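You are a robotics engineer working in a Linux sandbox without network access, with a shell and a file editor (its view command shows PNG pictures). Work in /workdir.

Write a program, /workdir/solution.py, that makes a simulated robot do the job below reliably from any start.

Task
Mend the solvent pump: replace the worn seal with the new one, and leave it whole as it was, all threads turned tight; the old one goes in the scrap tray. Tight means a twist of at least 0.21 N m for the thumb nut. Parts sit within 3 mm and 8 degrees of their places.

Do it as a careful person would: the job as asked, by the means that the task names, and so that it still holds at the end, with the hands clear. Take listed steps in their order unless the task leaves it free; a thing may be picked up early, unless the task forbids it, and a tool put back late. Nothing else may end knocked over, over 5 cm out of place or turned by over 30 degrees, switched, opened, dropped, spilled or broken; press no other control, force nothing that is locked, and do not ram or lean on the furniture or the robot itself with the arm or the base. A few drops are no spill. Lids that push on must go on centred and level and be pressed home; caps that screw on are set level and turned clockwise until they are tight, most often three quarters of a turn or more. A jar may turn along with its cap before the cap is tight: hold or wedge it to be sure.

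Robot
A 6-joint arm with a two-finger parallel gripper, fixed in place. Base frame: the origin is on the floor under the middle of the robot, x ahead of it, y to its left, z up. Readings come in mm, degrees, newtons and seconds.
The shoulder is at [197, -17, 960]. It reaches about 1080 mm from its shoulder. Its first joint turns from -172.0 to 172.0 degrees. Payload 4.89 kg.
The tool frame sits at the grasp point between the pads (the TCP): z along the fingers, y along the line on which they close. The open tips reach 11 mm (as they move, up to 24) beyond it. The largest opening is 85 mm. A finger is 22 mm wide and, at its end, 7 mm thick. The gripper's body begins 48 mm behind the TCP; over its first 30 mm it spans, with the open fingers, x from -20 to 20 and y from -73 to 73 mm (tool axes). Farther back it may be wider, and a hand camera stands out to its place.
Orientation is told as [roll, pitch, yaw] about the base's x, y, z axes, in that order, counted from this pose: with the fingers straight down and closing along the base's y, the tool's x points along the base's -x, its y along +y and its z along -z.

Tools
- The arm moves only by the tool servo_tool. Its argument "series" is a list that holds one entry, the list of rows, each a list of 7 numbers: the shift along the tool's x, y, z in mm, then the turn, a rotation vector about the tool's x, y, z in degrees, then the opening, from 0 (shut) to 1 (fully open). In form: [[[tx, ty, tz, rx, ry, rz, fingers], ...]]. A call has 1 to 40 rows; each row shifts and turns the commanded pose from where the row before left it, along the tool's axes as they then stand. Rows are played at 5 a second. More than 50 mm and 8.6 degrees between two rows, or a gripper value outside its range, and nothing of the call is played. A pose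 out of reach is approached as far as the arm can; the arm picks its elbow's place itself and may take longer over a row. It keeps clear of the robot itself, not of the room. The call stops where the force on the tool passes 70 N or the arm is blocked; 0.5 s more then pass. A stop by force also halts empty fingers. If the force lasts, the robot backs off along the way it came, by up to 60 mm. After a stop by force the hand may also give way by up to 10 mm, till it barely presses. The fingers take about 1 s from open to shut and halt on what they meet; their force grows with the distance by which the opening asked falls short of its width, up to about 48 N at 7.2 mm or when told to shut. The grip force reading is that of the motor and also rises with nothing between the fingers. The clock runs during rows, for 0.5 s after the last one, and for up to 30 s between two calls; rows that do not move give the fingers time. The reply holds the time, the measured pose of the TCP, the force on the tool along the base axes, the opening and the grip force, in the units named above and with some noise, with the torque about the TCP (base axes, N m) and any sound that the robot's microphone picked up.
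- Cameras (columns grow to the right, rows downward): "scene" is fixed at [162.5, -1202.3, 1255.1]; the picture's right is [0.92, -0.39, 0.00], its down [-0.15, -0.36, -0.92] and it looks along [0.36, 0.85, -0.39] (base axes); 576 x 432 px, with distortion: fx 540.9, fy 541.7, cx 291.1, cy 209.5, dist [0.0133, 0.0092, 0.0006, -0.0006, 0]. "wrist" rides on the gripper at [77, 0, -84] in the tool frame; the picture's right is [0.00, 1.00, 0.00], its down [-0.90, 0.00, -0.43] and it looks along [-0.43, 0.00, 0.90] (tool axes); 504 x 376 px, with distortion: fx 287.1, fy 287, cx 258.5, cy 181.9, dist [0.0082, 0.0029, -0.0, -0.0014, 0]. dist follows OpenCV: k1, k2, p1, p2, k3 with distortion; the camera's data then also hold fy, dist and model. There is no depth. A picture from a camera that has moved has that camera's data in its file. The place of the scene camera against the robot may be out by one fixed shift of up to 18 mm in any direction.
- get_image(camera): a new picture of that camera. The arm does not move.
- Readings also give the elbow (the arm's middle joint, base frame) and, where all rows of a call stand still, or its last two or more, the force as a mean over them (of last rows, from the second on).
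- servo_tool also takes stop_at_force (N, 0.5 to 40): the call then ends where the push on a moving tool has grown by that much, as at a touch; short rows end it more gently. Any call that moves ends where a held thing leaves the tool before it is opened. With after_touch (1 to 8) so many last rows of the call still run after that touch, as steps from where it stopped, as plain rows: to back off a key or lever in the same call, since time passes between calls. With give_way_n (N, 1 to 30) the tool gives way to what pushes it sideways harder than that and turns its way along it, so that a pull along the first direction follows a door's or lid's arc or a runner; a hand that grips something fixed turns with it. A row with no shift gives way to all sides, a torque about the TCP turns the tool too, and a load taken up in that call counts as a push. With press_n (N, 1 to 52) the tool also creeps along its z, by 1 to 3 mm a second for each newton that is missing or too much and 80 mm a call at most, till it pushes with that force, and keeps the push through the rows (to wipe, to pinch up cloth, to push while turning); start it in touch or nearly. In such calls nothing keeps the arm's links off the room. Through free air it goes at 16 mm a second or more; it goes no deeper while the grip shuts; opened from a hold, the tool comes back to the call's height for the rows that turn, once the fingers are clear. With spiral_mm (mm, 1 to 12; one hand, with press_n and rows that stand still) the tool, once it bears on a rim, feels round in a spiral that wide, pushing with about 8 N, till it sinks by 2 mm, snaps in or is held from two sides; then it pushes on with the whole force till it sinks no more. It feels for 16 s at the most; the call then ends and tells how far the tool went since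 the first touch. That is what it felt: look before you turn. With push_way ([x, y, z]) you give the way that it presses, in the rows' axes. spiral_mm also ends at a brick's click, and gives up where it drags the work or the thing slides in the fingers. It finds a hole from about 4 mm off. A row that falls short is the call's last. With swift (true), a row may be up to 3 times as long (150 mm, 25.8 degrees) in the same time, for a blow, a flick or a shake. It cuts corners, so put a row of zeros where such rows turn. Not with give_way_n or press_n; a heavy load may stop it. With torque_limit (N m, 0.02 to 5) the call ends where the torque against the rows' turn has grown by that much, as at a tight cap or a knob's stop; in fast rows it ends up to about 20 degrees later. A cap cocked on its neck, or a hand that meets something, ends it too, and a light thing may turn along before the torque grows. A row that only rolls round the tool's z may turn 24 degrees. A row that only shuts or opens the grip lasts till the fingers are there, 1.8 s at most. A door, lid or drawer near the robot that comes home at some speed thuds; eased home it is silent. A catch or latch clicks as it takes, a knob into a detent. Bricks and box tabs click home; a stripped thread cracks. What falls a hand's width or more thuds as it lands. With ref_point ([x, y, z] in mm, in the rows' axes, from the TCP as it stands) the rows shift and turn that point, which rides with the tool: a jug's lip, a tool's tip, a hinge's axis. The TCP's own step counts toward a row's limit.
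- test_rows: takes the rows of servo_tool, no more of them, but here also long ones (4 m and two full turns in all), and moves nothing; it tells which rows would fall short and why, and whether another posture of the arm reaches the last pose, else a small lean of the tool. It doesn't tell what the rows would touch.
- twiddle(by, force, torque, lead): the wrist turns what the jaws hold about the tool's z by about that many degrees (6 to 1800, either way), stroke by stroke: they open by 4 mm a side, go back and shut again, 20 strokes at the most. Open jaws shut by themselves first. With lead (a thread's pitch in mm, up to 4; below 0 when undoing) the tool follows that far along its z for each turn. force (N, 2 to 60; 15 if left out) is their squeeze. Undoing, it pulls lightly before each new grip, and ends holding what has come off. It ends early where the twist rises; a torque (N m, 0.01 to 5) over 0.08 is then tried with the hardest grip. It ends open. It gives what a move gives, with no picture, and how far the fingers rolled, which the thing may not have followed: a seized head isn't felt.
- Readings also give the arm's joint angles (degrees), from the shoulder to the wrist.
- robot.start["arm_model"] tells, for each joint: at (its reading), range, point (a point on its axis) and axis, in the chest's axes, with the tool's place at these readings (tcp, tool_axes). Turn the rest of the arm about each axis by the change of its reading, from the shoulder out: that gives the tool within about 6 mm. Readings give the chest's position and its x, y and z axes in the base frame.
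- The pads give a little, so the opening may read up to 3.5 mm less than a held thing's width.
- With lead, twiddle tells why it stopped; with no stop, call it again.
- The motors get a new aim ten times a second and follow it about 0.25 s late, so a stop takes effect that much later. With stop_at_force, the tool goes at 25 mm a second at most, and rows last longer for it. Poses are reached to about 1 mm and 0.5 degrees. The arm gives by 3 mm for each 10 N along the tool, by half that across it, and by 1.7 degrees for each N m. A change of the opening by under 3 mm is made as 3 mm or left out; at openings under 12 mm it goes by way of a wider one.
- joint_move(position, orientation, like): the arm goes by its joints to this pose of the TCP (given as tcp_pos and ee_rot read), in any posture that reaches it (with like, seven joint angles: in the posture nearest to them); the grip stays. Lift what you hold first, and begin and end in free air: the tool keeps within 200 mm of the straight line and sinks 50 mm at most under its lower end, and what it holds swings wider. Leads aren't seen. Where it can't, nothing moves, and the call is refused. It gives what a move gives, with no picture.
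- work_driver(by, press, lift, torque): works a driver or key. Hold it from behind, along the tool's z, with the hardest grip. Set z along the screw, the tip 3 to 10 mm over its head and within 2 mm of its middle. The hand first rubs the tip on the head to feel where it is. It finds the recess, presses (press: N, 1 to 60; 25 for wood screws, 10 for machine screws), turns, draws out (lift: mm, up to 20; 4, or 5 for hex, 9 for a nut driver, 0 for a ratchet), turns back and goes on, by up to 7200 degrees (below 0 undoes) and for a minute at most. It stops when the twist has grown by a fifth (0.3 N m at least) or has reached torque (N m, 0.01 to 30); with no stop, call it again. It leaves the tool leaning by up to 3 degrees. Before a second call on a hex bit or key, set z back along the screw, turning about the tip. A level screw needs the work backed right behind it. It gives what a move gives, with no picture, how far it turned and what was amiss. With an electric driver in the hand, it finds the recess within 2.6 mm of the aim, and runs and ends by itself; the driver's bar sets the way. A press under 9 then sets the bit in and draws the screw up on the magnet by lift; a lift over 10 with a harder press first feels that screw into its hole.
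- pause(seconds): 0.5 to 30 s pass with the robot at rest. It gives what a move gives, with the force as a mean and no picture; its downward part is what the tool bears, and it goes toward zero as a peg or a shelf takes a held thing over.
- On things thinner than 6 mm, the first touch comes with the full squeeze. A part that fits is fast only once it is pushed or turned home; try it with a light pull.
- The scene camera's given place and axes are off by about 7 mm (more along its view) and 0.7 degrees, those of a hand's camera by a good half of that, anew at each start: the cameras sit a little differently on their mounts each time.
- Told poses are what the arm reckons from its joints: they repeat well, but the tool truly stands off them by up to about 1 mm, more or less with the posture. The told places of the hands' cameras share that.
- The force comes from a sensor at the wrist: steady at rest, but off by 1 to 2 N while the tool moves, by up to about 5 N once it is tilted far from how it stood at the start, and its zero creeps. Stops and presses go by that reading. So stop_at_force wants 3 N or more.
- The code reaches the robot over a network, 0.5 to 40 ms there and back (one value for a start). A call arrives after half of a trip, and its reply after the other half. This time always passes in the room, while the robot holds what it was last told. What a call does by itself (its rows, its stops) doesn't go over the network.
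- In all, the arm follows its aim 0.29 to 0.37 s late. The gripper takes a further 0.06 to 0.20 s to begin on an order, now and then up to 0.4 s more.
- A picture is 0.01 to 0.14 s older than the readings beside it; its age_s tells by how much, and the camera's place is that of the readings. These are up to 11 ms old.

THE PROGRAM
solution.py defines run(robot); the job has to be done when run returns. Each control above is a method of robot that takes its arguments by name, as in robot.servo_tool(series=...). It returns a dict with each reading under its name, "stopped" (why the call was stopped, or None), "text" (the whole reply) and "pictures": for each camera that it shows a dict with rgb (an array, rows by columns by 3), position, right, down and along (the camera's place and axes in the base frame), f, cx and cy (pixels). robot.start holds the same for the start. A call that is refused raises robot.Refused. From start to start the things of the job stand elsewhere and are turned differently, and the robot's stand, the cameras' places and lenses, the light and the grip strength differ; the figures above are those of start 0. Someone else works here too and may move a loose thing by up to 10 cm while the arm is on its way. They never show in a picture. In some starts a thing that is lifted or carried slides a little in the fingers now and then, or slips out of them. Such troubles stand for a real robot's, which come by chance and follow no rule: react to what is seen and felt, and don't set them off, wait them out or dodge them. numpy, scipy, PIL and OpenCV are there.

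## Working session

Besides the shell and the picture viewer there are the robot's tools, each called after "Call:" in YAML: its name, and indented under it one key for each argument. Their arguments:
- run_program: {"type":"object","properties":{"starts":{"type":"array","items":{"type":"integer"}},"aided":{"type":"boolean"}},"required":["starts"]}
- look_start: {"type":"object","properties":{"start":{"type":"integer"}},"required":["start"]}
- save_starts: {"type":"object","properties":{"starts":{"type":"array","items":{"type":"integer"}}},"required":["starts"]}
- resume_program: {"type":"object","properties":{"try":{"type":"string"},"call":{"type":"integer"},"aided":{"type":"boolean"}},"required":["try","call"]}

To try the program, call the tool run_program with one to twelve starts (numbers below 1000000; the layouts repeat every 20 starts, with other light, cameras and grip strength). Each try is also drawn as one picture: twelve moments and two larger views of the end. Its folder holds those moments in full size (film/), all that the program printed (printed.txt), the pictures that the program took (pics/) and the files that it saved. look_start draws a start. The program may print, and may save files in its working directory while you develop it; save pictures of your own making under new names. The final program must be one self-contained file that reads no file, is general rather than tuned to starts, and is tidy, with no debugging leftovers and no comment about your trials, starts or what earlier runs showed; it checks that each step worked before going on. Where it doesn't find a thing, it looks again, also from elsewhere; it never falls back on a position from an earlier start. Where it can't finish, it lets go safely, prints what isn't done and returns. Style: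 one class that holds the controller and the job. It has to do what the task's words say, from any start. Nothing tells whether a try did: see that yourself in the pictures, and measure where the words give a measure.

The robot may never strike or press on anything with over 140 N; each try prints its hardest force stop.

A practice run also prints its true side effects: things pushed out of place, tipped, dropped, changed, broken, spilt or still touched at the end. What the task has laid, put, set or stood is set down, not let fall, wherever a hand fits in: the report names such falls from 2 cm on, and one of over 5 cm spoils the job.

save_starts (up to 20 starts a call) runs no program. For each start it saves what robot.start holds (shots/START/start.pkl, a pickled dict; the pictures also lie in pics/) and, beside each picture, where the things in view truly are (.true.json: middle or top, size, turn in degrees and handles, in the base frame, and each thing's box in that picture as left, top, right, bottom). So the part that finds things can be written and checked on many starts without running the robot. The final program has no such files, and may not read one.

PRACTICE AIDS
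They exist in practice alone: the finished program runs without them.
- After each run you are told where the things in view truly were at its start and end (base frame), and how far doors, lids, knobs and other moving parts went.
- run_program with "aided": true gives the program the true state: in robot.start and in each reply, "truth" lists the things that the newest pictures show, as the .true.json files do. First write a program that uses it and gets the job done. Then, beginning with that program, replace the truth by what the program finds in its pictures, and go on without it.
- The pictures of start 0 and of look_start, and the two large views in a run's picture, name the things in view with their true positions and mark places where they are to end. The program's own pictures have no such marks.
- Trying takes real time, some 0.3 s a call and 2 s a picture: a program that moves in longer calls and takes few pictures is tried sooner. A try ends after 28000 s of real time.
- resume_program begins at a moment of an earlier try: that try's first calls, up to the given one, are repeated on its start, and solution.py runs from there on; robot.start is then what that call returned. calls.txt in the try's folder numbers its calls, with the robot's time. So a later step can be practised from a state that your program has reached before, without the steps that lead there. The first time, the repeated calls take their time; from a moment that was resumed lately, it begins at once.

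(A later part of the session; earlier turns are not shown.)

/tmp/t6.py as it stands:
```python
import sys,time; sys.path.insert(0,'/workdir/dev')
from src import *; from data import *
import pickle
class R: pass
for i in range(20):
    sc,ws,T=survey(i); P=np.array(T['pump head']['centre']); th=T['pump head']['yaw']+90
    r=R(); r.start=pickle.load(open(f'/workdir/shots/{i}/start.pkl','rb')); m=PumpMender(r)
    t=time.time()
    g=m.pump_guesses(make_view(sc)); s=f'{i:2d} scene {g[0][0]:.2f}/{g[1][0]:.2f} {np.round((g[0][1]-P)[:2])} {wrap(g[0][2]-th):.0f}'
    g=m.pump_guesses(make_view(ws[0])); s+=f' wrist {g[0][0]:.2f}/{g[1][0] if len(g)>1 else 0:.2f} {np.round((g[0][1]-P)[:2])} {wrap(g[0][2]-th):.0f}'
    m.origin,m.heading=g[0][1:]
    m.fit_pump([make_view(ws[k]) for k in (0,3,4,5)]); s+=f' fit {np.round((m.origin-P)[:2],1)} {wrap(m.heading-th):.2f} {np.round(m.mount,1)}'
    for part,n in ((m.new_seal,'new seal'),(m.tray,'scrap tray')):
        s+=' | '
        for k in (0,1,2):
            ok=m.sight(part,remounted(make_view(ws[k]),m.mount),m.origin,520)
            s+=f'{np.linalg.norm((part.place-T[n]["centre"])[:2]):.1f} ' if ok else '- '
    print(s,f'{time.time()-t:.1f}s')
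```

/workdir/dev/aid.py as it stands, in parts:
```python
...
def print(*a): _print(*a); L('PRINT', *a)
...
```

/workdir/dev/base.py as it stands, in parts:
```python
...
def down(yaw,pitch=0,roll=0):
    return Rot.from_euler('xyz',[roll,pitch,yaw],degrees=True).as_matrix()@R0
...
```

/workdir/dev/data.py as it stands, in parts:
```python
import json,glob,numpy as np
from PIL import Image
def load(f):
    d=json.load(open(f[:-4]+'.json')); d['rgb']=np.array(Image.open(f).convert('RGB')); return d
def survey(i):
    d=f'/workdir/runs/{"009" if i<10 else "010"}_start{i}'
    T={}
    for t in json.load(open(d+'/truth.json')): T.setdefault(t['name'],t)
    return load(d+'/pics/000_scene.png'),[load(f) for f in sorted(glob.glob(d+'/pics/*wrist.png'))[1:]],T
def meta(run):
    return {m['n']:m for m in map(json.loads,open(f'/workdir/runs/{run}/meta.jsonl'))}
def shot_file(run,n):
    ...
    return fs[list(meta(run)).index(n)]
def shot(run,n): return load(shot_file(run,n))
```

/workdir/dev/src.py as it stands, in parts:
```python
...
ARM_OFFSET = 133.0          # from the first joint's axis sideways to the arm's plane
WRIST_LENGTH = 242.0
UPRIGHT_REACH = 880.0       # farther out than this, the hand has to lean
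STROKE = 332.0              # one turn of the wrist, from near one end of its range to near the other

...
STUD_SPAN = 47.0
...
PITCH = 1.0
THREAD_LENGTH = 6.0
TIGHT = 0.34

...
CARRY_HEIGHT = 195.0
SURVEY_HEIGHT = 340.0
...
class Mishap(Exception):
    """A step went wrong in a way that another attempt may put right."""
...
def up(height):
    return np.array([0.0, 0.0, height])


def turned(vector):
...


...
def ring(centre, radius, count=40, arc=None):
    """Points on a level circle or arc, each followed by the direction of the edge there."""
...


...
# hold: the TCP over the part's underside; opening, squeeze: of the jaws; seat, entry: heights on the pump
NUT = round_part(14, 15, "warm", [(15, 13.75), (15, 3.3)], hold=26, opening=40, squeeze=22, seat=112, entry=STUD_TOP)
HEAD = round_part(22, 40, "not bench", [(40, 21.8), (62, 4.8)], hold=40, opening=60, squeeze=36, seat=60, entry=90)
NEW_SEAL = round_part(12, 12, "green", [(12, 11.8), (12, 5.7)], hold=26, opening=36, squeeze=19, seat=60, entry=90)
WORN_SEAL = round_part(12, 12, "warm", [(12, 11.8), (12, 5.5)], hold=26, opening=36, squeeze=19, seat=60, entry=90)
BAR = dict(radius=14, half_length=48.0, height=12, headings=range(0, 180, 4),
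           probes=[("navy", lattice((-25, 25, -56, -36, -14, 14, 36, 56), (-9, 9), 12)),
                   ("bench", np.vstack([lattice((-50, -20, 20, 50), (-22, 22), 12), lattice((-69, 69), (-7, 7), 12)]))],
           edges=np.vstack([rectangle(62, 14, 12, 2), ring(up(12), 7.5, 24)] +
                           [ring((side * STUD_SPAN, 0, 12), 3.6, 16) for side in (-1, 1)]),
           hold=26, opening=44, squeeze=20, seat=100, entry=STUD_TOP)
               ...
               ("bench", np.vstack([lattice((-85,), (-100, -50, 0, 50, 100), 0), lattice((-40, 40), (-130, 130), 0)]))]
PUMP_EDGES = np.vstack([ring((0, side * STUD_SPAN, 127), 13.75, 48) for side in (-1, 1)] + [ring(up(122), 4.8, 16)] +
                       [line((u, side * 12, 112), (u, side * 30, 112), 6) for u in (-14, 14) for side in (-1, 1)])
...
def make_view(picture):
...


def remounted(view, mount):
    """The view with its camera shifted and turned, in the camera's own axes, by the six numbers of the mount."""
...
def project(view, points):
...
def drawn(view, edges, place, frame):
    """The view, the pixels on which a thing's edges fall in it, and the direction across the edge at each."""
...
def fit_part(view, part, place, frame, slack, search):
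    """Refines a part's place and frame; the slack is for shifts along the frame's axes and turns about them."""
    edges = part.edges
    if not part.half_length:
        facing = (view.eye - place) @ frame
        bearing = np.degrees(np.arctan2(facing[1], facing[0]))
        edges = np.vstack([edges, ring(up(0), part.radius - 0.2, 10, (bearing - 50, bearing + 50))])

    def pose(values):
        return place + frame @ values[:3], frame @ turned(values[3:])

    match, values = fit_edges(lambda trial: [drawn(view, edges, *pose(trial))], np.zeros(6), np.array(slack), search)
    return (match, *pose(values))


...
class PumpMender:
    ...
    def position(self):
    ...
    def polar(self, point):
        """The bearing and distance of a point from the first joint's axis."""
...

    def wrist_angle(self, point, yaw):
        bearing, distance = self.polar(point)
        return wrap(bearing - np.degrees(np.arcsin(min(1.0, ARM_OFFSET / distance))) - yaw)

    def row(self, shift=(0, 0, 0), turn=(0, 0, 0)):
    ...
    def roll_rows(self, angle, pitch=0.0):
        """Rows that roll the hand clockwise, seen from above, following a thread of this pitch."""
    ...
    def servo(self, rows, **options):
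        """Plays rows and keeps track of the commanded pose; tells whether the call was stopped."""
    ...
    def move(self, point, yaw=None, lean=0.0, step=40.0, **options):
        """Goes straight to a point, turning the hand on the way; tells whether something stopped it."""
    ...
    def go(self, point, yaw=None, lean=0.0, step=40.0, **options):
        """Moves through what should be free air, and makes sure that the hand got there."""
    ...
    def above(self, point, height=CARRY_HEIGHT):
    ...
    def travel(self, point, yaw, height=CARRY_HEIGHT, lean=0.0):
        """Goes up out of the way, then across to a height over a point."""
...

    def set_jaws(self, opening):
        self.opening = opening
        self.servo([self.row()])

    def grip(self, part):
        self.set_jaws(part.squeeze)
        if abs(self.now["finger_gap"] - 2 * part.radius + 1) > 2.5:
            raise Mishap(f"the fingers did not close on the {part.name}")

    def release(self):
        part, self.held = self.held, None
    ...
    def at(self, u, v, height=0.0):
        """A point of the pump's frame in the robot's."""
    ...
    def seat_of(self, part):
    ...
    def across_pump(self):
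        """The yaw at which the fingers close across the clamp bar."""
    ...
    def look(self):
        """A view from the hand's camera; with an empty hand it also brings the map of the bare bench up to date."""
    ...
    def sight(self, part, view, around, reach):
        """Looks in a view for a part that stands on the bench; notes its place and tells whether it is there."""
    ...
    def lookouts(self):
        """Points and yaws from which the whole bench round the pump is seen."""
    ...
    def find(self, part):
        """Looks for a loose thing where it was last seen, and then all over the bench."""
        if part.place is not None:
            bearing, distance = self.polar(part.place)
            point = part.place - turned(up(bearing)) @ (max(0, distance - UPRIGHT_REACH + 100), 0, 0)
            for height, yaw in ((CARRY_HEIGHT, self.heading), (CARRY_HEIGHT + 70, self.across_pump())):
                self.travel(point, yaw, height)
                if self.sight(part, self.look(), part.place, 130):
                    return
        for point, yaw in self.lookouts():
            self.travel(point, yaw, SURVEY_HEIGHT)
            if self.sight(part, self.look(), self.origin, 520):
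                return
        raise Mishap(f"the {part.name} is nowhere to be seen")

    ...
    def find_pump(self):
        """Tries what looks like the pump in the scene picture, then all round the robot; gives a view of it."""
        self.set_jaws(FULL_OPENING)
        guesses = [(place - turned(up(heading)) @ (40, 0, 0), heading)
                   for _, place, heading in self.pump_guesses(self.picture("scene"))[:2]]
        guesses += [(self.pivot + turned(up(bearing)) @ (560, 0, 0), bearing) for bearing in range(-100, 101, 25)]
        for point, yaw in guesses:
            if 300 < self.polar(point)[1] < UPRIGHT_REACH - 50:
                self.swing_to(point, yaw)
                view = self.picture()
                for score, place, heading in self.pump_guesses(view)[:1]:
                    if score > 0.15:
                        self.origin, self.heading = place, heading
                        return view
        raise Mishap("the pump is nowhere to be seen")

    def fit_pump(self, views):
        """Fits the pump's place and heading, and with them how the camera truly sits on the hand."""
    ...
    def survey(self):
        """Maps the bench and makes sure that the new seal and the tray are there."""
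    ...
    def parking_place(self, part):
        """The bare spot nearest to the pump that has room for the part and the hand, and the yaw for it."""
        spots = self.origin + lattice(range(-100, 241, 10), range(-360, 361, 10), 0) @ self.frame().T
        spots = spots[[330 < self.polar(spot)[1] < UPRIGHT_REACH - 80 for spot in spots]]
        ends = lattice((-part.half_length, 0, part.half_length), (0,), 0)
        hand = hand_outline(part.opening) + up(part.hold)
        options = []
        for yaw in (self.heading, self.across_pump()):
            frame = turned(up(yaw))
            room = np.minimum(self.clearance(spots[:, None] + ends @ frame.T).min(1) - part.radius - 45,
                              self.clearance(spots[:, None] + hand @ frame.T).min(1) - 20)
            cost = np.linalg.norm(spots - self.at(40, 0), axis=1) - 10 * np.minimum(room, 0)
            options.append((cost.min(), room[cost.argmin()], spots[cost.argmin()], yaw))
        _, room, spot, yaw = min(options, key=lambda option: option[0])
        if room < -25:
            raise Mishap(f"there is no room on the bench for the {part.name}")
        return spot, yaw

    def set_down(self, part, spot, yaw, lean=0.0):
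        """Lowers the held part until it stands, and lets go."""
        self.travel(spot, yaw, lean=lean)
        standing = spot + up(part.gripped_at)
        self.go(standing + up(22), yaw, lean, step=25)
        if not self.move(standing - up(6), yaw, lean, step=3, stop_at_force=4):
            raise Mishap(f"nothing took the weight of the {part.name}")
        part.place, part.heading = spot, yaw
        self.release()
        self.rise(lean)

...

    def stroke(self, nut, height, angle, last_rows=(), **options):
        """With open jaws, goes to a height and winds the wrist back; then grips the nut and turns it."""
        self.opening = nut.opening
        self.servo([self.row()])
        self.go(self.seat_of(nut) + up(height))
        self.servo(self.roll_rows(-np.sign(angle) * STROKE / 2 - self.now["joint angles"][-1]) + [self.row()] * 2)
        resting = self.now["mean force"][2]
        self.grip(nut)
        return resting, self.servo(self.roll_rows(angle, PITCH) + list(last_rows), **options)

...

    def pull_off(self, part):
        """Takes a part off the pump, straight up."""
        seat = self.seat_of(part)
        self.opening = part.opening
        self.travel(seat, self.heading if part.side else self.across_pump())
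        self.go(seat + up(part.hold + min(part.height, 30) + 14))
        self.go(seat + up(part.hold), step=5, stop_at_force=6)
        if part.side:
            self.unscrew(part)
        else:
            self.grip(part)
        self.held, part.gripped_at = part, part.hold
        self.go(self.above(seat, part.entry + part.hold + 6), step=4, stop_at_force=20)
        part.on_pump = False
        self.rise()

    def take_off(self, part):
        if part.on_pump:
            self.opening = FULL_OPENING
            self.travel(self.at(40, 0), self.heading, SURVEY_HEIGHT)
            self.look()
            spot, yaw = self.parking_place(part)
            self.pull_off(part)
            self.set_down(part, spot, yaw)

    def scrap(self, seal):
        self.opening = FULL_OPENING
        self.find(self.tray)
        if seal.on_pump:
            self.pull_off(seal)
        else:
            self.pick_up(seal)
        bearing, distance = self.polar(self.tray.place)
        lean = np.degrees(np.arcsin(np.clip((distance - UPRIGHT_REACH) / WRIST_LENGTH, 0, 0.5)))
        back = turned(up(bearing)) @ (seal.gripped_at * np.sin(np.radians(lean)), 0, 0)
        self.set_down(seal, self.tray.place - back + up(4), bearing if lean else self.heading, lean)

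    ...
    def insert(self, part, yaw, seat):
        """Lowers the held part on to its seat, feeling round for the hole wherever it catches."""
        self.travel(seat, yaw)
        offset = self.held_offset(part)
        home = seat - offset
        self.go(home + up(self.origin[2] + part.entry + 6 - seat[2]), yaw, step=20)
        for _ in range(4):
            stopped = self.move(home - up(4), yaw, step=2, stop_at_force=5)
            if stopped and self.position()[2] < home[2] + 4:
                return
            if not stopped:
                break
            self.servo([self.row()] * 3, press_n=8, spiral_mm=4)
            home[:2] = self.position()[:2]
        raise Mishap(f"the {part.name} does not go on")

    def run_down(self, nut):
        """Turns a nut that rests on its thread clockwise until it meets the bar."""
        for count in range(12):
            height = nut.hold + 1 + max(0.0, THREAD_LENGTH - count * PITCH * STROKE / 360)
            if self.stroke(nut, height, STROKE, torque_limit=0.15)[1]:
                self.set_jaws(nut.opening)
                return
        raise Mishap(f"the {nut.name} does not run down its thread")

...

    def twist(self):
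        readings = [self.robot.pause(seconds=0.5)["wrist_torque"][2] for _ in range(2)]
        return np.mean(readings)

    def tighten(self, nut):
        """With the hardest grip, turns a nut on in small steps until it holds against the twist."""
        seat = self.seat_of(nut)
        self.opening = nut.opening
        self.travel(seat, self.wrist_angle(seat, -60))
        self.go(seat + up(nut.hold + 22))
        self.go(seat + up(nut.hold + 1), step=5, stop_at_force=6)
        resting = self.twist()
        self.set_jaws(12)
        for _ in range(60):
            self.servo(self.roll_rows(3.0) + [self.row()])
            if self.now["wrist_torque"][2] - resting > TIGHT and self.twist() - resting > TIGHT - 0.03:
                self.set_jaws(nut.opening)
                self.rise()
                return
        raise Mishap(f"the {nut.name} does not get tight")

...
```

View /workdir/runs/011_start1/film.png

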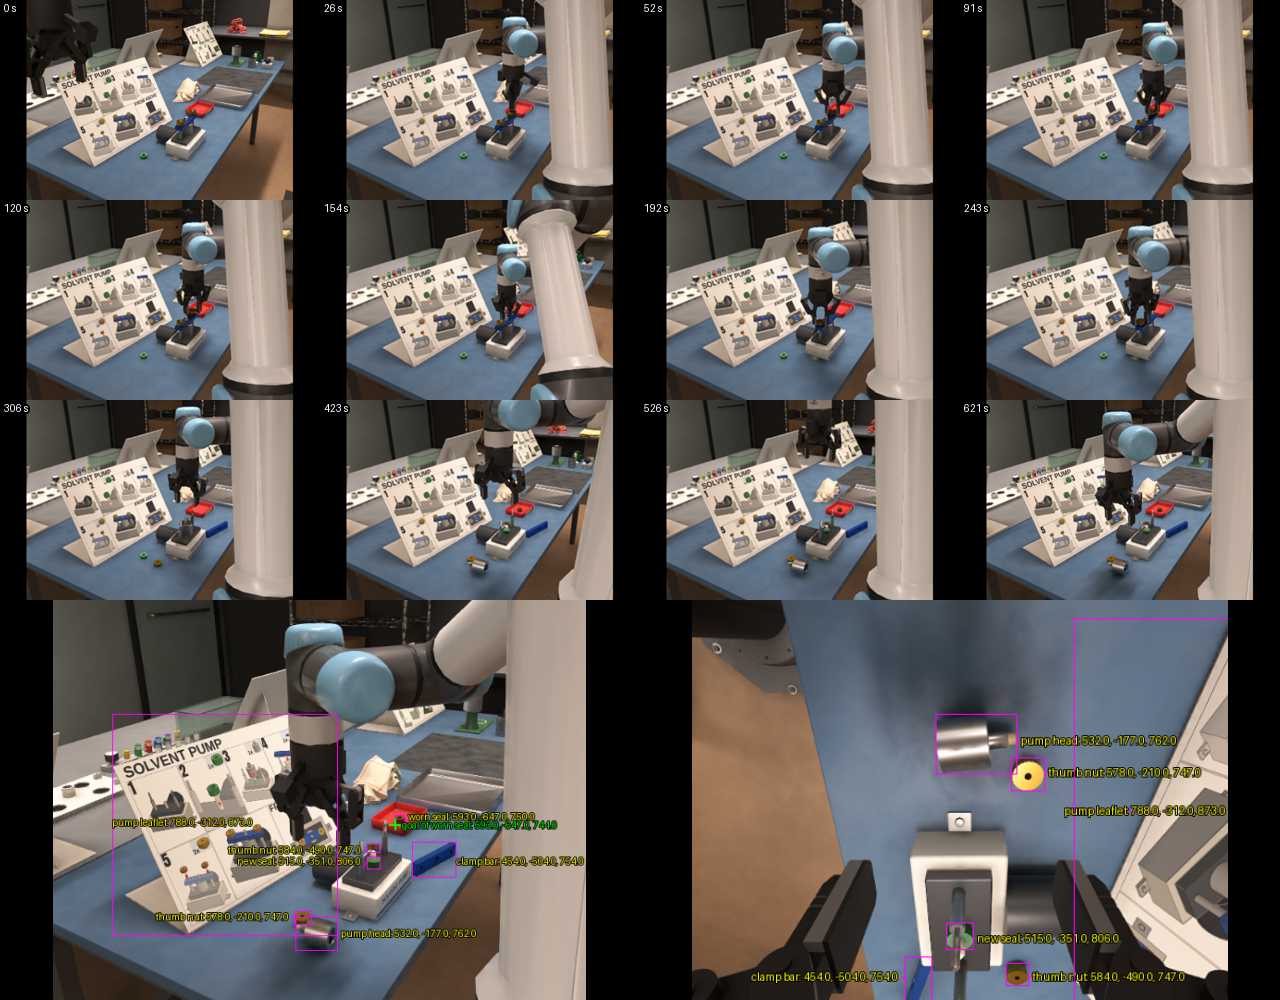

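```bash
cd /workdir && sed -n 150,175p runs/011_start1/log.txt | cut -c1-260; sed -n 241,262p runs/011_start1/log.txt | cut -c1-300; sed -n 98,108p runs/011_start0/log.txt | cut -c1-260
```

```text
#140 servo 1  t 279.5 [546.4, -199.5, 763.6] [-0.2, 0.0, -90.5] j6 53.5 F [-0.08, 0.09, 0.49] Tz 0.01 gap 40.3 0.1 
#141 servo 6  t 281.3 [545.4, -199.3, 930.9] [0.1, -0.2, -90.5] j6 53.4 F [0.1, -0.4, -0.3] Tz -0.01 gap 40.3 0.0 
===== take_off clamp bar
#142 servo 13  t 284.6 [553.7, -349.2, 1076.0] [0.0, -0.1, -0.1] j6 -48.0 F [0.2, 0.3, -0.1] Tz 0.0 gap 85.1 0.0 
#143 PIC new_seal[614, -218, 746]y68t0 pump_head[515, -350, 831]y-90t0 clamp_bar[515, -351, 846]y-90t0 thumb_nut[547, -201, 747]y-133t0 thumb_nut[584, -490, 747]y-132t0 scrap_tray[593, -647, 752]y-94t0
PARK clamp bar [-20.0, -190.0, 0.0] -90
#144 servo 13  t 287.9 [514.8, -349.1, 930.7] [0.0, 0.2, -90.3] j6 39.3 F [0.0, -0.6, 0.3] Tz 0.01 gap 43.9 0.0 
#145 servo 3  t 289.1 [514.8, -349.2, 887.1] [0.0, 0.2, -90.3] j6 39.2 F [-0.5, -0.3, 0.3] Tz 0.02 gap 43.9 0.1 
#146 servo 7 {'stop_at_force': 6} t 291.2 [514.7, -349.4, 862.1] [0.0, 0.2, -90.3] j6 39.2 F [0.1, -0.4, 0.0] Tz 0.02 gap 43.9 0.1 
#147 servo 1  t 293.0 [514.8, -349.3, 863.4] [-0.1, 0.1, -90.3] j6 39.3 F [-1.44, -0.37, 3.91] Tz 0.02 gap 28.1 37.4 
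#148 servo 12 {'stop_at_force': 20} t 296.1 [514.7, -348.9, 903.2] [0.0, 0.1, -90.3] j6 39.2 F [0.2, -0.1, -1.1] Tz 0.0 gap 28.1 37.7 
#149 servo 3  t 297.3 [514.5, -349.0, 930.3] [0.0, 0.1, -90.3] j6 39.2 F [0.3, -0.2, -1.3] Tz -0.01 gap 28.1 37.8 
#150 servo 9  t 299.4 [493.8, -538.1, 930.7] [0.2, 0.1, -90.2] j6 27.9 F [-0.2, -0.2, 0.2] Tz 0.0 gap 17.5 0.0 stopped in row 9: the held thing left the tool; the commanded pose is now the measured one heard: thud
PRINT Setback: the clamp bar slipped out of the fingers.
===== take_off pump head
#151 servo 13  t 302.7 [555.3, -349.8, 1075.5] [-0.2, -0.1, -0.3] j6 -47.7 F [-0.1, 0.1, 0.0] Tz -0.01 gap 85.1 0.1 
#152 PIC new_seal[614, -218, 746]y68t0 pump_head[515, -350, 831]y-90t0 clamp_bar[454, -504, 754]y-108t90 thumb_nut[547, -201, 747]y-133t0 thumb_nut[584, -490, 747]y-132t0 scrap_tray[593, -647, 752]y-94t0
PARK pump head [-50.0, 150.0, 0.0] -90
#153 servo 13  t 306.0 [515.3, -349.5, 930.3] [-0.1, 0.0, -90.3] j6 39.3 F [0.3, -0.3, 1.1] Tz 0.02 gap 60.4 0.0 
#154 servo 3  t 307.2 [515.3, -349.4, 879.1] [-0.1, 0.0, -90.3] j6 39.3 F [0.4, 0.3, 0.8] Tz 0.0 gap 60.4 0.0 
#155 servo 10 {'stop_at_force': 6} t 309.9 [515.2, -349.4, 834.9] [-0.1, 0.0, -90.3] j6 39.3 F [0.6, -0.2, 0.8] Tz 0.01 gap 60.4 0.2 
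#156 servo 1  t 311.7 [515.2, -349.4, 834.9] [-0.1, 0.0, -90.3] j6 39.3 F [0.43, -0.16, 0.78] Tz 0.0 gap 43.9 37.4 
#157 servo 11 {'stop_at_force': 20} t 314.6 [515.1, -349.5, 871.4] [-0.1, 0.0, -90.3] j6 39.3 F [0.2, 0.0, -4.8] Tz 0.0 gap 43.9 37.7 
#158 servo 4  t 316.0 [515.2, -349.5, 930.6] [-0.1, 0.0, -90.3] j6 39.3 F [0.3, -0.5, -4.3] Tz -0.01 gap 43.9 37.9 
#159 servo 8  t 318.2 [465.5, -199.7, 930.2] [-0.1, 0.0, -90.3] j6 46.8 F [0.0, -0.6, -4.1] Tz 0.01 gap 43.9 37.1 
#160 servo 7  t 320.3 [465.5, -199.0, 797.1] [-0.1, 0.0, -90.3] j6 46.9 F [0.5, -0.3, -4.1] Tz 0.02 gap 43.9 37.6 
===== put_on pump head
#211 servo 13  t 403.1 [465.7, -198.8, 929.9] [-0.2, -0.4, -0.1] j6 -43.4 F [0.6, -1.0, 0.4] Tz 0.0 gap 85.1 0.1 
#212 PIC new_seal[515, -351, 806]y-21t0 pump_head[467, -200, 771]y-90t0 clamp_bar[454, -504, 754]y-108t90 thumb_nut[547, -201, 747]y-133t0 thumb_nut[584, -490, 747]y-132t0
SIGHT pump head reach 130 True [465.5, -199.3, 735.8] -90.1 err [-1.5, 0.7]
GRASP pump head [-90.1, 40.0]
#213 servo 13  t 406.6 [465.9, -199.0, 930.0] [0.2, -0.2, -90.2] j6 46.8 F [0.1, -0.7, 0.2] Tz -0.01 gap 60.4 0.1 
#214 servo 3  t 407.8 [466.4, -198.8, 850.4] [0.2, -0.2, -90.1] j6 46.8 F [0.0, -0.1, 0.3] Tz 0.02 gap 60.4 0.1 
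#215 PIC new_seal[515, -351, 806]y-21t0 pump_head[467, -200, 771]y-90t0 clamp_bar[454, -504, 754]y-108t90 thumb_nut[547, -201, 747]y-133t0 thumb_nut[584, -490, 747]y-132t0
SIGHT pump head reach 10 True [466.0, -199.1, 735.8] -90.1 err [-1.0, 0.9]
#216 servo 2  t 409.0 [466.5, -198.9, 827.4] [0.2, -0.2, -90.1] j6 46.8 F [0.1, -0.4, 0.5] Tz 0.02 gap 60.4 0.0 
#217 servo 12 {'stop_at_force': 6} t 412.0 [466.5, -198.6, 775.7] [0.2, -0.2, -90.1] j6 46.8 F [0.2, -0.1, 1.0] Tz 0.02 gap 60.4 0.0 
#218 servo 1  t 414.1 [466.3, -198.5, 775.7] [0.2, -0.2, -90.1] j6 46.8 F [-0.2, -0.19, 0.81] Tz 0.03 gap 43.9 37.6 
#219 servo 9  t 416.1 [466.0, -198.7, 929.2] [0.3, -0.1, -90.1] j6 46.7 F [0.4, -0.5, -0.3] Tz 0.0 gap 36.3 0.1 stopped in row 9: the held thing left the tool; the commanded pose is now the measured one
PRINT Setback: the pump head slipped out of the fingers.
#220 servo 13  t 419.4 [465.9, -198.2, 930.6] [0.2, 0.1, -0.2] j6 -43.2 F [0.4, -0.1, 0.0] Tz 0.0 gap 85.1 0.0 
#221 PIC new_seal[515, -351, 806]y-21t0 pump_head[532, -177, 762]y-84t90 clamp_bar[454, -504, 754]y-108t90 thumb_nut[578, -210, 747]y-97t0 thumb_nut[584, -490, 747]y-132t0
SIGHT pump head reach 130 False  -90.1 err None
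#222 servo 13  t 422.9 [466.0, -198.3, 1000.4] [0.0, -0.2, -90.2] j6 47.0 F [0.1, 0.0, 0.0] Tz -0.01 gap 85.1 0.0 
#223 PIC new_seal[515, -351, 806]y-21t0 pump_head[532, -177, 762]y-84t90 clamp_bar[454, -504, 754]y-108t90 thumb_nut[578, -210, 747]y-97t0 thumb_nut[584, -490, 747]y-132t0 worn_seal[593, -647, 750]y0t0
SIGHT pump head reach 130 False  -90.1 err None
#224 servo 13  t 426.3 [514.6, -348.9, 1074.5] [0.1, -0.1, -0.3] j6 -50.8 F [0.6, 0.0, -0.4] Tz -0.01 gap 85.1 0.1 
#225 PIC new_seal[515, -351, 806]y-21t0 pump_head[532, -177, 762]y-84t90 clamp_bar[454, -504, 754]y-108t90 thumb_nut[578, -210, 747]y-97t0 thumb_nut[584, -490, 747]y-132t0 worn_seal[593, -647, 750]y0t0 scrap_tray[593, -647, 752]y-94t0
#86 servo 17  t 151.8 [515.0, -352.7, 880.6] [-0.1, 0.0, 142.8] j6 165.9 F [-0.13, -0.54, -0.06] Tz 0.0 gap 40.2 0.0 
#87 servo 1  t 153.2 [514.6, -353.2, 881.0] [0.0, 0.0, 142.8] j6 165.9 F [-0.97, -1.91, 0.04] Tz 0.0 gap 27.3 27.5 
#88 servo 15  t 156.8 [514.9, -352.6, 881.9] [0.1, 0.0, 115.0] j6 -166.2 F [-0.1, -0.4, -0.3] Tz -0.02 gap 27.3 27.0 
#89 servo 3  t 158.6 [515.0, -352.6, 884.9] [0.1, 0.0, 114.8] j6 -166.0 F [-0.1, 0.42, -0.13] Tz -0.01 gap 26.9 26.9 
#90 servo 6 {'stop_at_force': 20} t 160.4 [514.6, -352.4, 904.6] [0.1, 0.0, 114.8] j6 -166.0 F [-0.2, 0.2, -0.8] Tz -0.02 gap 26.9 26.5 
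#91 servo 3  t 161.6 [514.7, -352.2, 931.8] [0.1, 0.0, 114.8] j6 -166.0 F [-0.2, 0.7, -0.6] Tz 0.01 gap 26.9 25.9 
#92 servo 16  t 165.4 [625.9, -289.7, 932.0] [0.4, 0.0, -0.4] j6 -39.0 F [-0.4, -0.2, -0.4] Tz -0.01 gap 26.9 26.9 
#93 servo 7  t 167.2 [624.4, -289.9, 783.9] [0.4, 0.0, -0.4] j6 -39.1 F [0.4, 0.4, 0.2] Tz 0.01 gap 20.7 0.1 stopped in row 7: the held thing left the tool; the commanded pose is now the measured one
PRINT Setback: the left thumb nut slipped out of the fingers.
#94 servo 1  t 168.4 [624.4, -289.9, 783.9] [0.4, 0.0, -0.4] j6 -39.1 F [0.33, 0.24, 0.29] Tz 0.01 gap 30.8 0.1 
#95 servo 5  t 170.0 [624.0, -289.5, 931.5] [-0.2, 0.0, -0.4] j6 -38.9 F [-0.1, -0.1, -0.3] Tz -0.01 gap 30.8 0.1 
```

```bash
cd /workdir && cp dev/src.py dev/src_v1.py && python - <<'EOF'
import re
s=open('dev/src.py').read()
def rep(a,b,cnt=1):
    global s
    assert s.count(a)>=1,a
    s=s.replace(a,b) if cnt==0 else s.replace(a,b,cnt)
rep("UPRIGHT_REACH = 880.0       # farther out than this, the hand has to lean\n","ARM_LENGTH = 795.0          # from the shoulder to the wrist, the elbow still a little bent\nWRIST_OFFSET = 100.0\n")
rep("TIGHT = 0.34","TIGHT = 0.35")
rep('[(15, 13.75), (15, 3.3)]','[(15, 14), (15, 3)]')
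rep('[(40, 21.8), (62, 4.8)]','[(40, 21.6), (62, 4.8)]')
rep('[(12, 11.8), (12, 5.7)]','[(12, 12.1), (12, 5.3)]')
rep('[(12, 11.8), (12, 5.5)]','[(12, 12.1), (12, 5.3)]')
rep("ring((0, side * STUD_SPAN, 127), 13.75, 48)","ring((0, side * STUD_SPAN, 127), 14, 48)")
rep("ring(up(0), part.radius - 0.2, 10,","ring(up(0), part.radius - 0.5, 10,")
rep('''    def wrist_angle(self, point, yaw):''','''    def overreach(self, point):
        """By how much a point lies beyond what the arm reaches with the fingers straight down."""
        level = np.sqrt(ARM_LENGTH ** 2 - (point[2] + WRIST_LENGTH - self.pivot[2]) ** 2) + WRIST_OFFSET
        return self.polar(point)[1] - np.hypot(level, ARM_OFFSET)

    def wrist_angle(self, point, yaw):''')
rep('''    def set_jaws(self, opening):''','''    def look_from(self, point, yaw, height=CARRY_HEIGHT):
        """A view from over a point, or from as near to that as the arm gets."""
        point = self.above(point, height)
        self.travel(point - turned(up(self.polar(point)[0])) @ (max(0.0, self.overreach(point)), 0, 0), yaw, height)
        return self.look()

    def set_jaws(self, opening):''')
rep('''            bearing, distance = self.polar(part.place)
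            point = part.place - turned(up(bearing)) @ (max(0, distance - UPRIGHT_REACH + 100), 0, 0)
            for height, yaw in ((CARRY_HEIGHT, self.heading), (CARRY_HEIGHT + 70, self.across_pump())):
                self.travel(point, yaw, height)
                if self.sight(part, self.look(), part.place, 130):
                    return
        for point, yaw in self.lookouts():
            self.travel(point, yaw, SURVEY_HEIGHT)
            if self.sight(part, self.look(), self.origin, 520):''','''            for height, yaw in ((CARRY_HEIGHT, self.heading), (CARRY_HEIGHT + 70, self.across_pump())):
                if self.sight(part, self.look_from(part.place, yaw, height), part.place, 130):
                    return
        for point, yaw in self.lookouts():
            if self.sight(part, self.look_from(point, yaw, SURVEY_HEIGHT), self.origin, 520):''')
rep("if 300 < self.polar(point)[1] < UPRIGHT_REACH - 50:","if self.polar(point)[1] > 300 and self.overreach(self.above(point, SURVEY_HEIGHT)) < 0:")
rep('''            self.travel(point, yaw, SURVEY_HEIGHT)
            view = self.look()
''','''            view = self.look_from(point, yaw, SURVEY_HEIGHT)
''')
rep("spots[[330 < self.polar(spot)[1] < UPRIGHT_REACH - 80 for spot in spots]]","spots[[self.polar(spot)[1] > 330 and self.overreach(spot) < -100 for spot in spots]]")
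rep('''        if not self.move(standing - up(6), yaw, lean, step=3, stop_at_force=4):''','''        if not self.move(standing - up(12), yaw, lean, step=3, stop_at_force=4):''')
a=s.index("    def stroke(self, nut"); b=s.index("    def pull_off(self, part)")
s=s[:a]+'''    def stroke(self, nut, height, angle, pull=0.0, **options):
        """Lets go of a nut, winds the wrist back, grips it again at a height and turns it; tells if it was stopped."""
        self.opening = nut.opening
        rows = [self.row(), self.row((self.seat_of(nut) + up(height) - self.aim) @ self.aim_axes)]
        self.servo(rows + self.roll_rows(-np.sign(angle) * STROKE / 2 - self.now["joint angles"][-1]) + [self.row()])
        self.opening = nut.squeeze
        stopped = self.servo([self.row()] + self.roll_rows(angle, PITCH) + [self.row(up(-pull)), self.row()], **options)
        self.check_grip(nut)
        return stopped

    def unscrew(self, nut):
        """Turns a nut anticlockwise, stroke by stroke, until it follows a light pull."""
        for count in range(12):
            height = nut.hold + min(THREAD_LENGTH, count * PITCH * STROKE / 360)
            self.stroke(nut, height, -STROKE, pull=4.0)
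            if self.position()[2] - self.seat_of(nut)[2] - height > 3.5:
                return
            self.servo([self.row(up(4.0))])
        raise Mishap(f"the {nut.name} does not come off its stud")

'''+s[b:]
rep('''    def grip(self, part):
        self.set_jaws(part.squeeze)
        if abs(''','''    def grip(self, part):
        self.set_jaws(part.squeeze)
        self.check_grip(part)

    def check_grip(self, part):
        if abs(''')
rep('''        self.go(self.above(seat, part.entry + part.hold + 6), step=4, stop_at_force=20)
        part.on_pump = False
''','''        if self.move(self.above(seat, part.entry + part.hold + 6), step=4, stop_at_force=20):
            self.release()
            raise Mishap(f"the {part.name} sticks on the pump")
        part.on_pump = False
''')
rep('''            self.travel(self.at(40, 0), self.heading, SURVEY_HEIGHT)
            self.look()
''','''            self.look_from(self.at(40, 0), self.heading, SURVEY_HEIGHT)
''')
rep('''        bearing, distance = self.polar(self.tray.place)
        lean = np.degrees(np.arcsin(np.clip((distance - UPRIGHT_REACH) / WRIST_LENGTH, 0, 0.5)))
''','''        bearing = self.polar(self.tray.place)[0]
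        lean = np.degrees(np.arcsin(np.clip(self.overreach(self.above(self.tray.place)) / WRIST_LENGTH, 0, 0.5)))
''')
rep("self.move(home - up(4), yaw, step=2, stop_at_force=5)","self.move(home - up(10), yaw, step=2, stop_at_force=5)")
rep("torque_limit=0.15)[1]:","torque_limit=0.15):")
a=s.index("    def twist(self):"); b=s.index("    def tighten(self")
s=s[:a]+s[b:]
rep('''        resting = self.twist()
        self.set_jaws(12)
        for _ in range(60):
            self.servo(self.roll_rows(3.0) + [self.row()])
            if self.now["wrist_torque"][2] - resting > TIGHT and self.twist() - resting > TIGHT - 0.03:
''','''        resting, tight_steps = self.now["wrist_torque"][2], 0
        self.set_jaws(12)
        self.check_grip(nut)
        for _ in range(60):
            self.servo(self.roll_rows(3.0) + [self.row()])
            tight_steps += self.now["wrist_torque"][2] - resting > TIGHT
            if tight_steps == 3:
''')
open('dev/src.py','w').write(s)
EOF
python /tmp/t8.py; python /tmp/t6.py; python - <<'EOF'
import pickle
s=pickle.load(open('/workdir/shots/0/start.pkl','rb'))
print(s['arm_model'])
import sys; sys.path.insert(0,'/workdir/dev')
from data import *
for i in range(20):
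    s=pickle.load(open(f'/workdir/shots/{i}/start.pkl','rb')); T=survey(i)[2]; pv=np.add(s['chest position'],s['arm_model']['point'][0])
    print(i,np.round(pv),*[(n[:6],T[n]['centre'][:2],round(np.linalg.norm(np.array(T[n]['centre'][:2])-pv[:2]))) for n in ('pump head','new seal','scrap tray')])
EOF
```

```text
1 [ 515.  -349.2  740. ] [ 2.13 -6.77  3.6  -0.32 -0.46 -0.01]
6 [ 515.5 -300.3  740. ] [-1.7   0.5   5.04 -0.25  0.05 -0.02]
7 [ 615.9 -300.4  740. ] [ 2.07 -0.45 -2.64 -0.24 -0.05 -0.15]
8 [ 565.  -350.4  740. ] [-1.62  2.5  -6.12 -0.34 -0.2  -0.06]
10 [ 564.9 -300.1  740. ] [ 2.41  4.38 -2.07 -0.12 -0.06 -0.1 ]
11 [ 415.6 -299.6  740. ] [-2.34 -0.29  0.85 -0.04 -0.34 -0.17]
('clamp bar', 'held') 5 min0 0.74 mean [ 0.81  0.79  0.5  -0.58 -0.14] sd [0.05 0.45 0.33 0.55 0.18]
('clamp bar', 'high') 5 min0 0.97 mean [ 0.99  0.46 -0.08 -0.    0.94] sd [0.01 0.12 0.43 0.   0.07]
('clamp bar', 'hover') 5 min0 0.73 mean [ 0.89  0.64 -0.01 -0.01  0.96] sd [0.09 0.26 0.33 0.   0.04]
('new seal', 'held') 6 min0 0.56 mean [ 0.65 -0.64 -0.02  0.38  1.1 ] sd [0.06 0.69 0.42 0.47 0.31]
('new seal', 'high') 11 min0 0.57 mean [ 0.63 -0.73  0.74  0.    0.98] sd [0.03 0.73 0.75 0.   0.04]
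('new seal', 'hover') 11 min0 0.93 mean [ 0.98 -0.13  0.43  0.    0.99] sd [0.02 0.55 0.74 0.   0.03]
('new seal', 'radii') 11 min0 12.09 mean [12.18  5.34 11.77  9.89  6.92] sd [0.07 0.13 0.07 0.05 0.37]
('pump head', 'held') 6 min0 0.69 mean [ 0.79  0.43 -0.01 -0.97  1.38] sd [0.06 0.72 0.29 0.41 0.25]
('pump head', 'high') 7 min0 0.82 mean [ 0.89 -0.02  0.14  0.    1.  ] sd [0.04 0.67 0.52 0.   0.  ]
('pump head', 'hover') 7 min0 0.62 mean [0.73 0.11 0.21 0.   1.  ] sd [0.07 0.48 0.34 0.   0.  ]
('pump head', 'radii') 7 min0 21.42 mean [21.55  4.88 21.53] sd [0.11 0.09 0.16]
('thumb nut', 'held') 6 min0 0.62 mean [ 0.69  2.37  0.11 -1.64 -1.08] sd [0.06 0.52 0.34 0.37 0.33]
('thumb nut', 'high') 19 min0 0.93 mean [ 0.96  0.28 -0.02 -0.    0.99] sd [0.02 0.33 0.38 0.   0.01]
('thumb nut', 'hover') 19 min0 0.85 mean [ 0.86  0.31 -0.07  0.    0.99] sd [0.01 0.45 0.21 0.   0.05]
('thumb nut', 'radii') 19 min0 13.9 mean [14.07  2.97 12.88] sd [0.08 0.11 0.5 ]
 0 scene 0.23/0.02 [21. -1.] 0 wrist 0.44/0.01 [-1. -3.] 0 fit [-0.3  0.4] 0.02 [ -1.4  -0.5 -11.2  -0.1   0.1   0. ] | 0.9 2.1 -  | 3.0 - 1.0  2.2s
 1 scene 0.32/0.02 [ -4. -24.] 0 wrist 0.65/0.01 [5. 1.] 0 fit [0.1 0.7] 0.07 [ 2.1 -6.7  3.7 -0.3 -0.4 -0.1] | 2.0 1.8 2.0  | 2.2 - 2.2  1.8s
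 2 scene 0.07/0.02 [-1. 15.] 0 wrist 0.59/0.01 [-1.  1.] 0 fit [0.3 0. ] 0.17 [ 1.5 -3.2 -0.1 -0.5 -0.1 -0.1] | 0.5 - -  | - - 2.8  1.8s
 3 scene 0.29/0.02 [-14.   4.] -1 wrist 0.54/0.01 [ 4. -4.] -1 fit [0.4 1. ] 0.39 [2.8 2.1 3.  0.5 0.3 0. ] | 0.9 0.8 1.7  | 2.0 - 0.6  1.7s
 4 scene 0.17/0.03 [ 17. -38.] 0 wrist 0.63/0.01 [ 3. -1.] 0 fit [ 0.7 -0.9] -0.29 [ 0.6 -3.1  1.3  0.1  0.2 -0. ] | 1.5 1.0 1.9  | 0.8 - 0.9  1.8s
 5 scene 0.44/0.01 [-28.   8.] 1 wrist 0.55/0.01 [ 1. -7.] 0 fit [0.1 0.2] 0.25 [ 4.8  0.4 -4.2  0.1  0.7  0.1] | 1.0 0.3 -  | 2.3 - 1.0  1.9s
 6 scene 0.09/0.02 [-7. 45.] 0 wrist 0.53/0.01 [-4.  3.] 0 fit [ 0.4 -0.2] -0.05 [-1.7  0.7  5.1 -0.2  0.  -0. ] | 0.9 0.2 0.6  | 1.2 - 2.3  2.0s
 7 scene 0.29/0.02 [-11.   3.] 0 wrist 0.57/0.01 [-1. -1.] 0 fit [ 0.9 -0.5] 0.01 [ 1.8 -0.5 -2.3 -0.3  0.  -0.1] | 1.3 1.4 0.8  | 2.0 12.1 1.8  2.1s
 8 scene 0.44/0.02 [12.  9.] 4 wrist 0.45/0.01 [-7. -1.] 0 fit [-0.1 -0.5] -0.14 [-1.3  2.6 -5.8 -0.3 -0.3 -0. ] | 1.5 1.2 -  | 1.9 - 0.6  1.9s
 9 scene 0.28/0.01 [15.  5.] 0 wrist 0.52/0.01 [-3.  1.] 0 fit [-0.3 -0.2] 0.18 [ 1.8  3.1 -4.4  0.  -0.  -0. ] | 1.8 2.0 -  | 1.8 - 2.2  2.0s
10 scene 0.29/0.02 [ 19. -11.] 0 wrist 0.48/0.01 [-7.  1.] 0 fit [ 0.  -0.1] -0.06 [ 2.3  4.2 -1.7 -0.1 -0.  -0.1] | 1.1 0.4 -  | 2.3 - 0.7  1.7s
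11 scene 0.26/0.02 [  4. -35.] 0 wrist 0.57/0.01 [-1.  3.] 0 fit [0.6 0.4] -0.11 [-2.2 -0.6  0.9 -0.1 -0.3 -0.1] | 1.3 1.7 2.4  | 3.8 - 1.9  1.9s
12 scene 0.18/0.02 [ -0. -25.] -4 wrist 0.41/0.01 [-3.  1.] 0 fit [-0.6 -0.2] 0.15 [ 1.   1.9 -1.3  0.   0.  -0. ] | 1.2 2.6 -  | 5.0 29.0 2.7  1.9s
13 scene 0.04/0.02 [-9. 11.] 0 wrist 0.57/0.01 [-1. -3.] 0 fit [0.7 0.6] 0.52 [ 2.6  1.2 -3.8 -0.1  0.6  0.1] | 1.6 0.9 2.9  | 2.5 - 0.7  1.9s
14 scene 0.13/0.02 [ -1. -25.] 0 wrist 0.52/0.01 [-3. -1.] 0 fit [ 0.5 -0.4] -0.18 [ 0.7  0.3  3.1 -0.1  0.1 -0.1] | 1.7 1.0 1.5  | 2.3 - 2.5  2.2s
15 scene 0.13/0.03 [7. 5.] 0 wrist 0.53/0.01 [-2. -4.] 0 fit [-1.3 -0.1] -0.36 [ 1.8 -2.9  3.1 -0.4  0.5  0. ] | 0.6 1.9 1.7  | 4.0 - 2.7  2.3s
16 scene 0.38/0.02 [-4.  2.] 2 wrist 0.56/0.01 [-3.  1.] 0 fit [-0.4  0.4] -0.30 [-1.2  1.3  3.   0.1  0.1  0. ] | 0.6 2.8 -  | 4.2 - 1.8  1.8s
17 scene 0.23/0.02 [11.  1.] 0 wrist 0.61/0.01 [-1.  5.] 0 fit [-0.1  1. ] 0.13 [-5.1 -1.9  0.7 -0.4 -0.   0.1] | 1.6 1.7 1.6  | 2.9 - 1.4  2.1s
18 scene 0.19/0.04 [ 16. -43.] 3 wrist 0.54/0.01 [-1. -1.] 0 fit [ 0.1 -0.2] -0.16 [-1.4 -1.5 -6.5 -0.4 -0.1 -0. ] | 1.4 1.0 -  | 1.5 - 0.7  1.8s
19 scene 0.06/0.04 [ 9. 46.] 0 wrist 0.45/0.01 [-1.  3.] 0 fit [ 0.1 -0.5] 0.26 [  0.1  -0.8 -11.9  -0.2  -0.   -0. ] | 1.1 0.6 -  | 1.1 - 3.0  2.6s
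{'at': [-97.24, 6.35, 0.0, 93.59, 99.93, 90.02, -97.23], 'range': [[-170.0, 170.0], [-95.0, 112.0], [0.0, 0.0], [2.0, 164.0], [-66.0, 273.0], [-170.0, 170.0], [-175.0, 175.0]], 'point': [[60.0, 0.0, 0.0], [196.9, -17.4, 0.0], [196.9, -17.4, 0.0], [61.0, -47.5, 422.4], [12.4, -430.6, 354.7], [138.4, -446.6, 354.7], [125.7, -545.8, 254.7]], 'axis': [[0.0, 0.0, 1.0], [0.992, -0.126, 0.0], [0.0, 0.0, 0.0], [0.992, -0.126, 0.0], [-0.992, 0.126, 0.0], [0.126, 0.992, 0.0001], [-0.0003, 0.0001, -1.0]], 'slides': [False, False, False, False, False, False, False], 'tcp': [125.7, -545.7, 112.7], 'tool_axes': [[-1.0, 0.0001, 0.0003], [0.0001, 1.0, 0.0001], [-0.0003, 0.0001, -1.0]]}
0 [ 60.  -0. 960.] ('pump h', [515.0, -400.0], 606) ('new se', [492.0, -202.0], 477) ('scrap ', [624.0, -678.0], 882)
1 [ 60.   0. 960.] ('pump h', [515.0, -350.0], 574) ('new se', [614.0, -218.0], 595) ('scrap ', [593.0, -647.0], 838)
2 [ 60.   0. 960.] ('pump h', [515.0, -450.0], 640) ('new se', [447.0, -232.0], 451) ('scrap ', [738.0, -695.0], 971)
3 [ 60.  -0. 960.] ('pump h', [187.0, 682.0], 694) ('new se', [204.0, 779.0], 792) ('scrap ', [374.0, 507.0], 596)
4 [ 60.   0. 960.] ('pump h', [615.0, -250.0], 609) ('new se', [688.0, -153.0], 646) ('scrap ', [617.0, -485.0], 739)
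5 [ 60.   0. 960.] ('pump h', [465.0, -350.0], 535) ('new se', [671.0, -41.0], 612) ('scrap ', [585.0, -592.0], 791)
6 [ 60.   0. 960.] ('pump h', [515.0, -300.0], 545) ('new se', [615.0, -161.0], 578) ('scrap ', [573.0, -487.0], 707)
7 [ 60.   0. 960.] ('pump h', [615.0, -300.0], 631) ('new se', [771.0, -245.0], 752) ('scrap ', [767.0, -477.0], 853)
8 [ 60.   0. 960.] ('pump h', [565.0, -350.0], 615) ('new se', [686.0, -67.0], 630) ('scrap ', [621.0, -590.0], 814)
9 [ 60.  -0. 960.] ('pump h', [615.0, -400.0], 684) ('new se', [577.0, -284.0], 590) ('scrap ', [690.0, -600.0], 870)
10 [ 60.  -0. 960.] ('pump h', [565.0, -300.0], 587) ('new se', [657.0, -81.0], 602) ('scrap ', [583.0, -542.0], 753)
11 [ 60.   0. 960.] ('pump h', [415.0, -300.0], 465) ('new se', [511.0, -234.0], 508) ('scrap ', [522.0, -586.0], 746)
12 [ 60.  -0. 960.] ('pump h', [565.0, -450.0], 676) ('new se', [602.0, -287.0], 613) ('scrap ', [623.0, -594.0], 818)
13 [ 60.   0. 960.] ('pump h', [615.0, -350.0], 656) ('new se', [780.0, -220.0], 753) ('scrap ', [649.0, -544.0], 802)
14 [ 60.  -0. 960.] ('pump h', [565.0, -300.0], 587) ('new se', [686.0, -196.0], 656) ('scrap ', [642.0, -495.0], 764)
15 [ 60.  -0. 960.] ('pump h', [465.0, -250.0], 476) ('new se', [619.0, -129.0], 574) ('scrap ', [549.0, -403.0], 634)
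16 [ 60.   0. 960.] ('pump h', [615.0, -300.0], 631) ('new se', [642.0, -126.0], 595) ('scrap ', [763.0, -549.0], 892)
17 [ 60.  -0. 960.] ('pump h', [465.0, -400.0], 569) ('new se', [546.0, -257.0], 550) ('scrap ', [600.0, -609.0], 814)
18 [ 60.   0. 960.] ('pump h', [615.0, -400.0], 684) ('new se', [572.0, -97.0], 521) ('scrap ', [614.0, -600.0], 817)
19 [ 60.  -0. 960.] ('pump h', [515.0, -350.0], 574) ('new se', [762.0, -43.0], 703) ('scrap ', [582.0, -535.0], 747)
```

```bash
cd /workdir && cat > /tmp/t9.py <<'EOF'
import sys,time,pickle; sys.path.insert(0,'/workdir/dev')
from src import *; from data import *
from PIL import Image
class R: pass
K={'thumb nut':NUT,'pump head':HEAD,'new seal':NEW_SEAL,'clamp bar':BAR}
tiles=[]
for i in (6,):
    run=f'011_start{i}'; Ms=meta(run); r=R(); r.start=pickle.load(open(f'/workdir/shots/{i}/start.pkl','rb')); m=PumpMender(r)
    ns=[n for n in Ms if Ms[n]['cam']=='wrist'][:4]; last=list(Ms.values())[-1]
    m.origin=np.r_[last['origin'][:2],740]; m.heading=last['heading']
    m.fit_pump([make_view(shot(run,n)) for n in ns])
    for n,M in Ms.items():
        if not M['step'].startswith('put_on') or not M['held']: continue
        name=[k for k in K if k in M['step']][0]; part=SimpleNamespace(**K[name])
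        v=remounted(make_view(shot(run,n)),m.mount)
        F=Rotation.from_euler('xyz',M['rot'],degrees=True).as_matrix()
        q,p,f=fit_part(v,part,np.array(M['tcp'])-F@up(part.hold),F,(8,.3,4,.1,6,.1),12)
        c=project(v,p+up(10)).astype(int); S=3
        im=shot(run,n)['rgb']; l,t=c[0]-75,c[1]-75
        im=cv2.resize(np.ascontiguousarray(im[t:t+150,l:l+150]),None,fx=S,fy=S,interpolation=cv2.INTER_CUBIC)
        for px in drawn(v,part.edges,p,f)[1]: cv2.circle(im,tuple(((px-[l,t]+.5)*S).astype(int).tolist()),1,(255,0,255),-1)
        tiles.append(im)
Image.fromarray(np.hstack([tiles[0],tiles[1],tiles[3]])).save('/tmp/a.png')
EOF
python /tmp/t9.py
```

```text
(no output)
```

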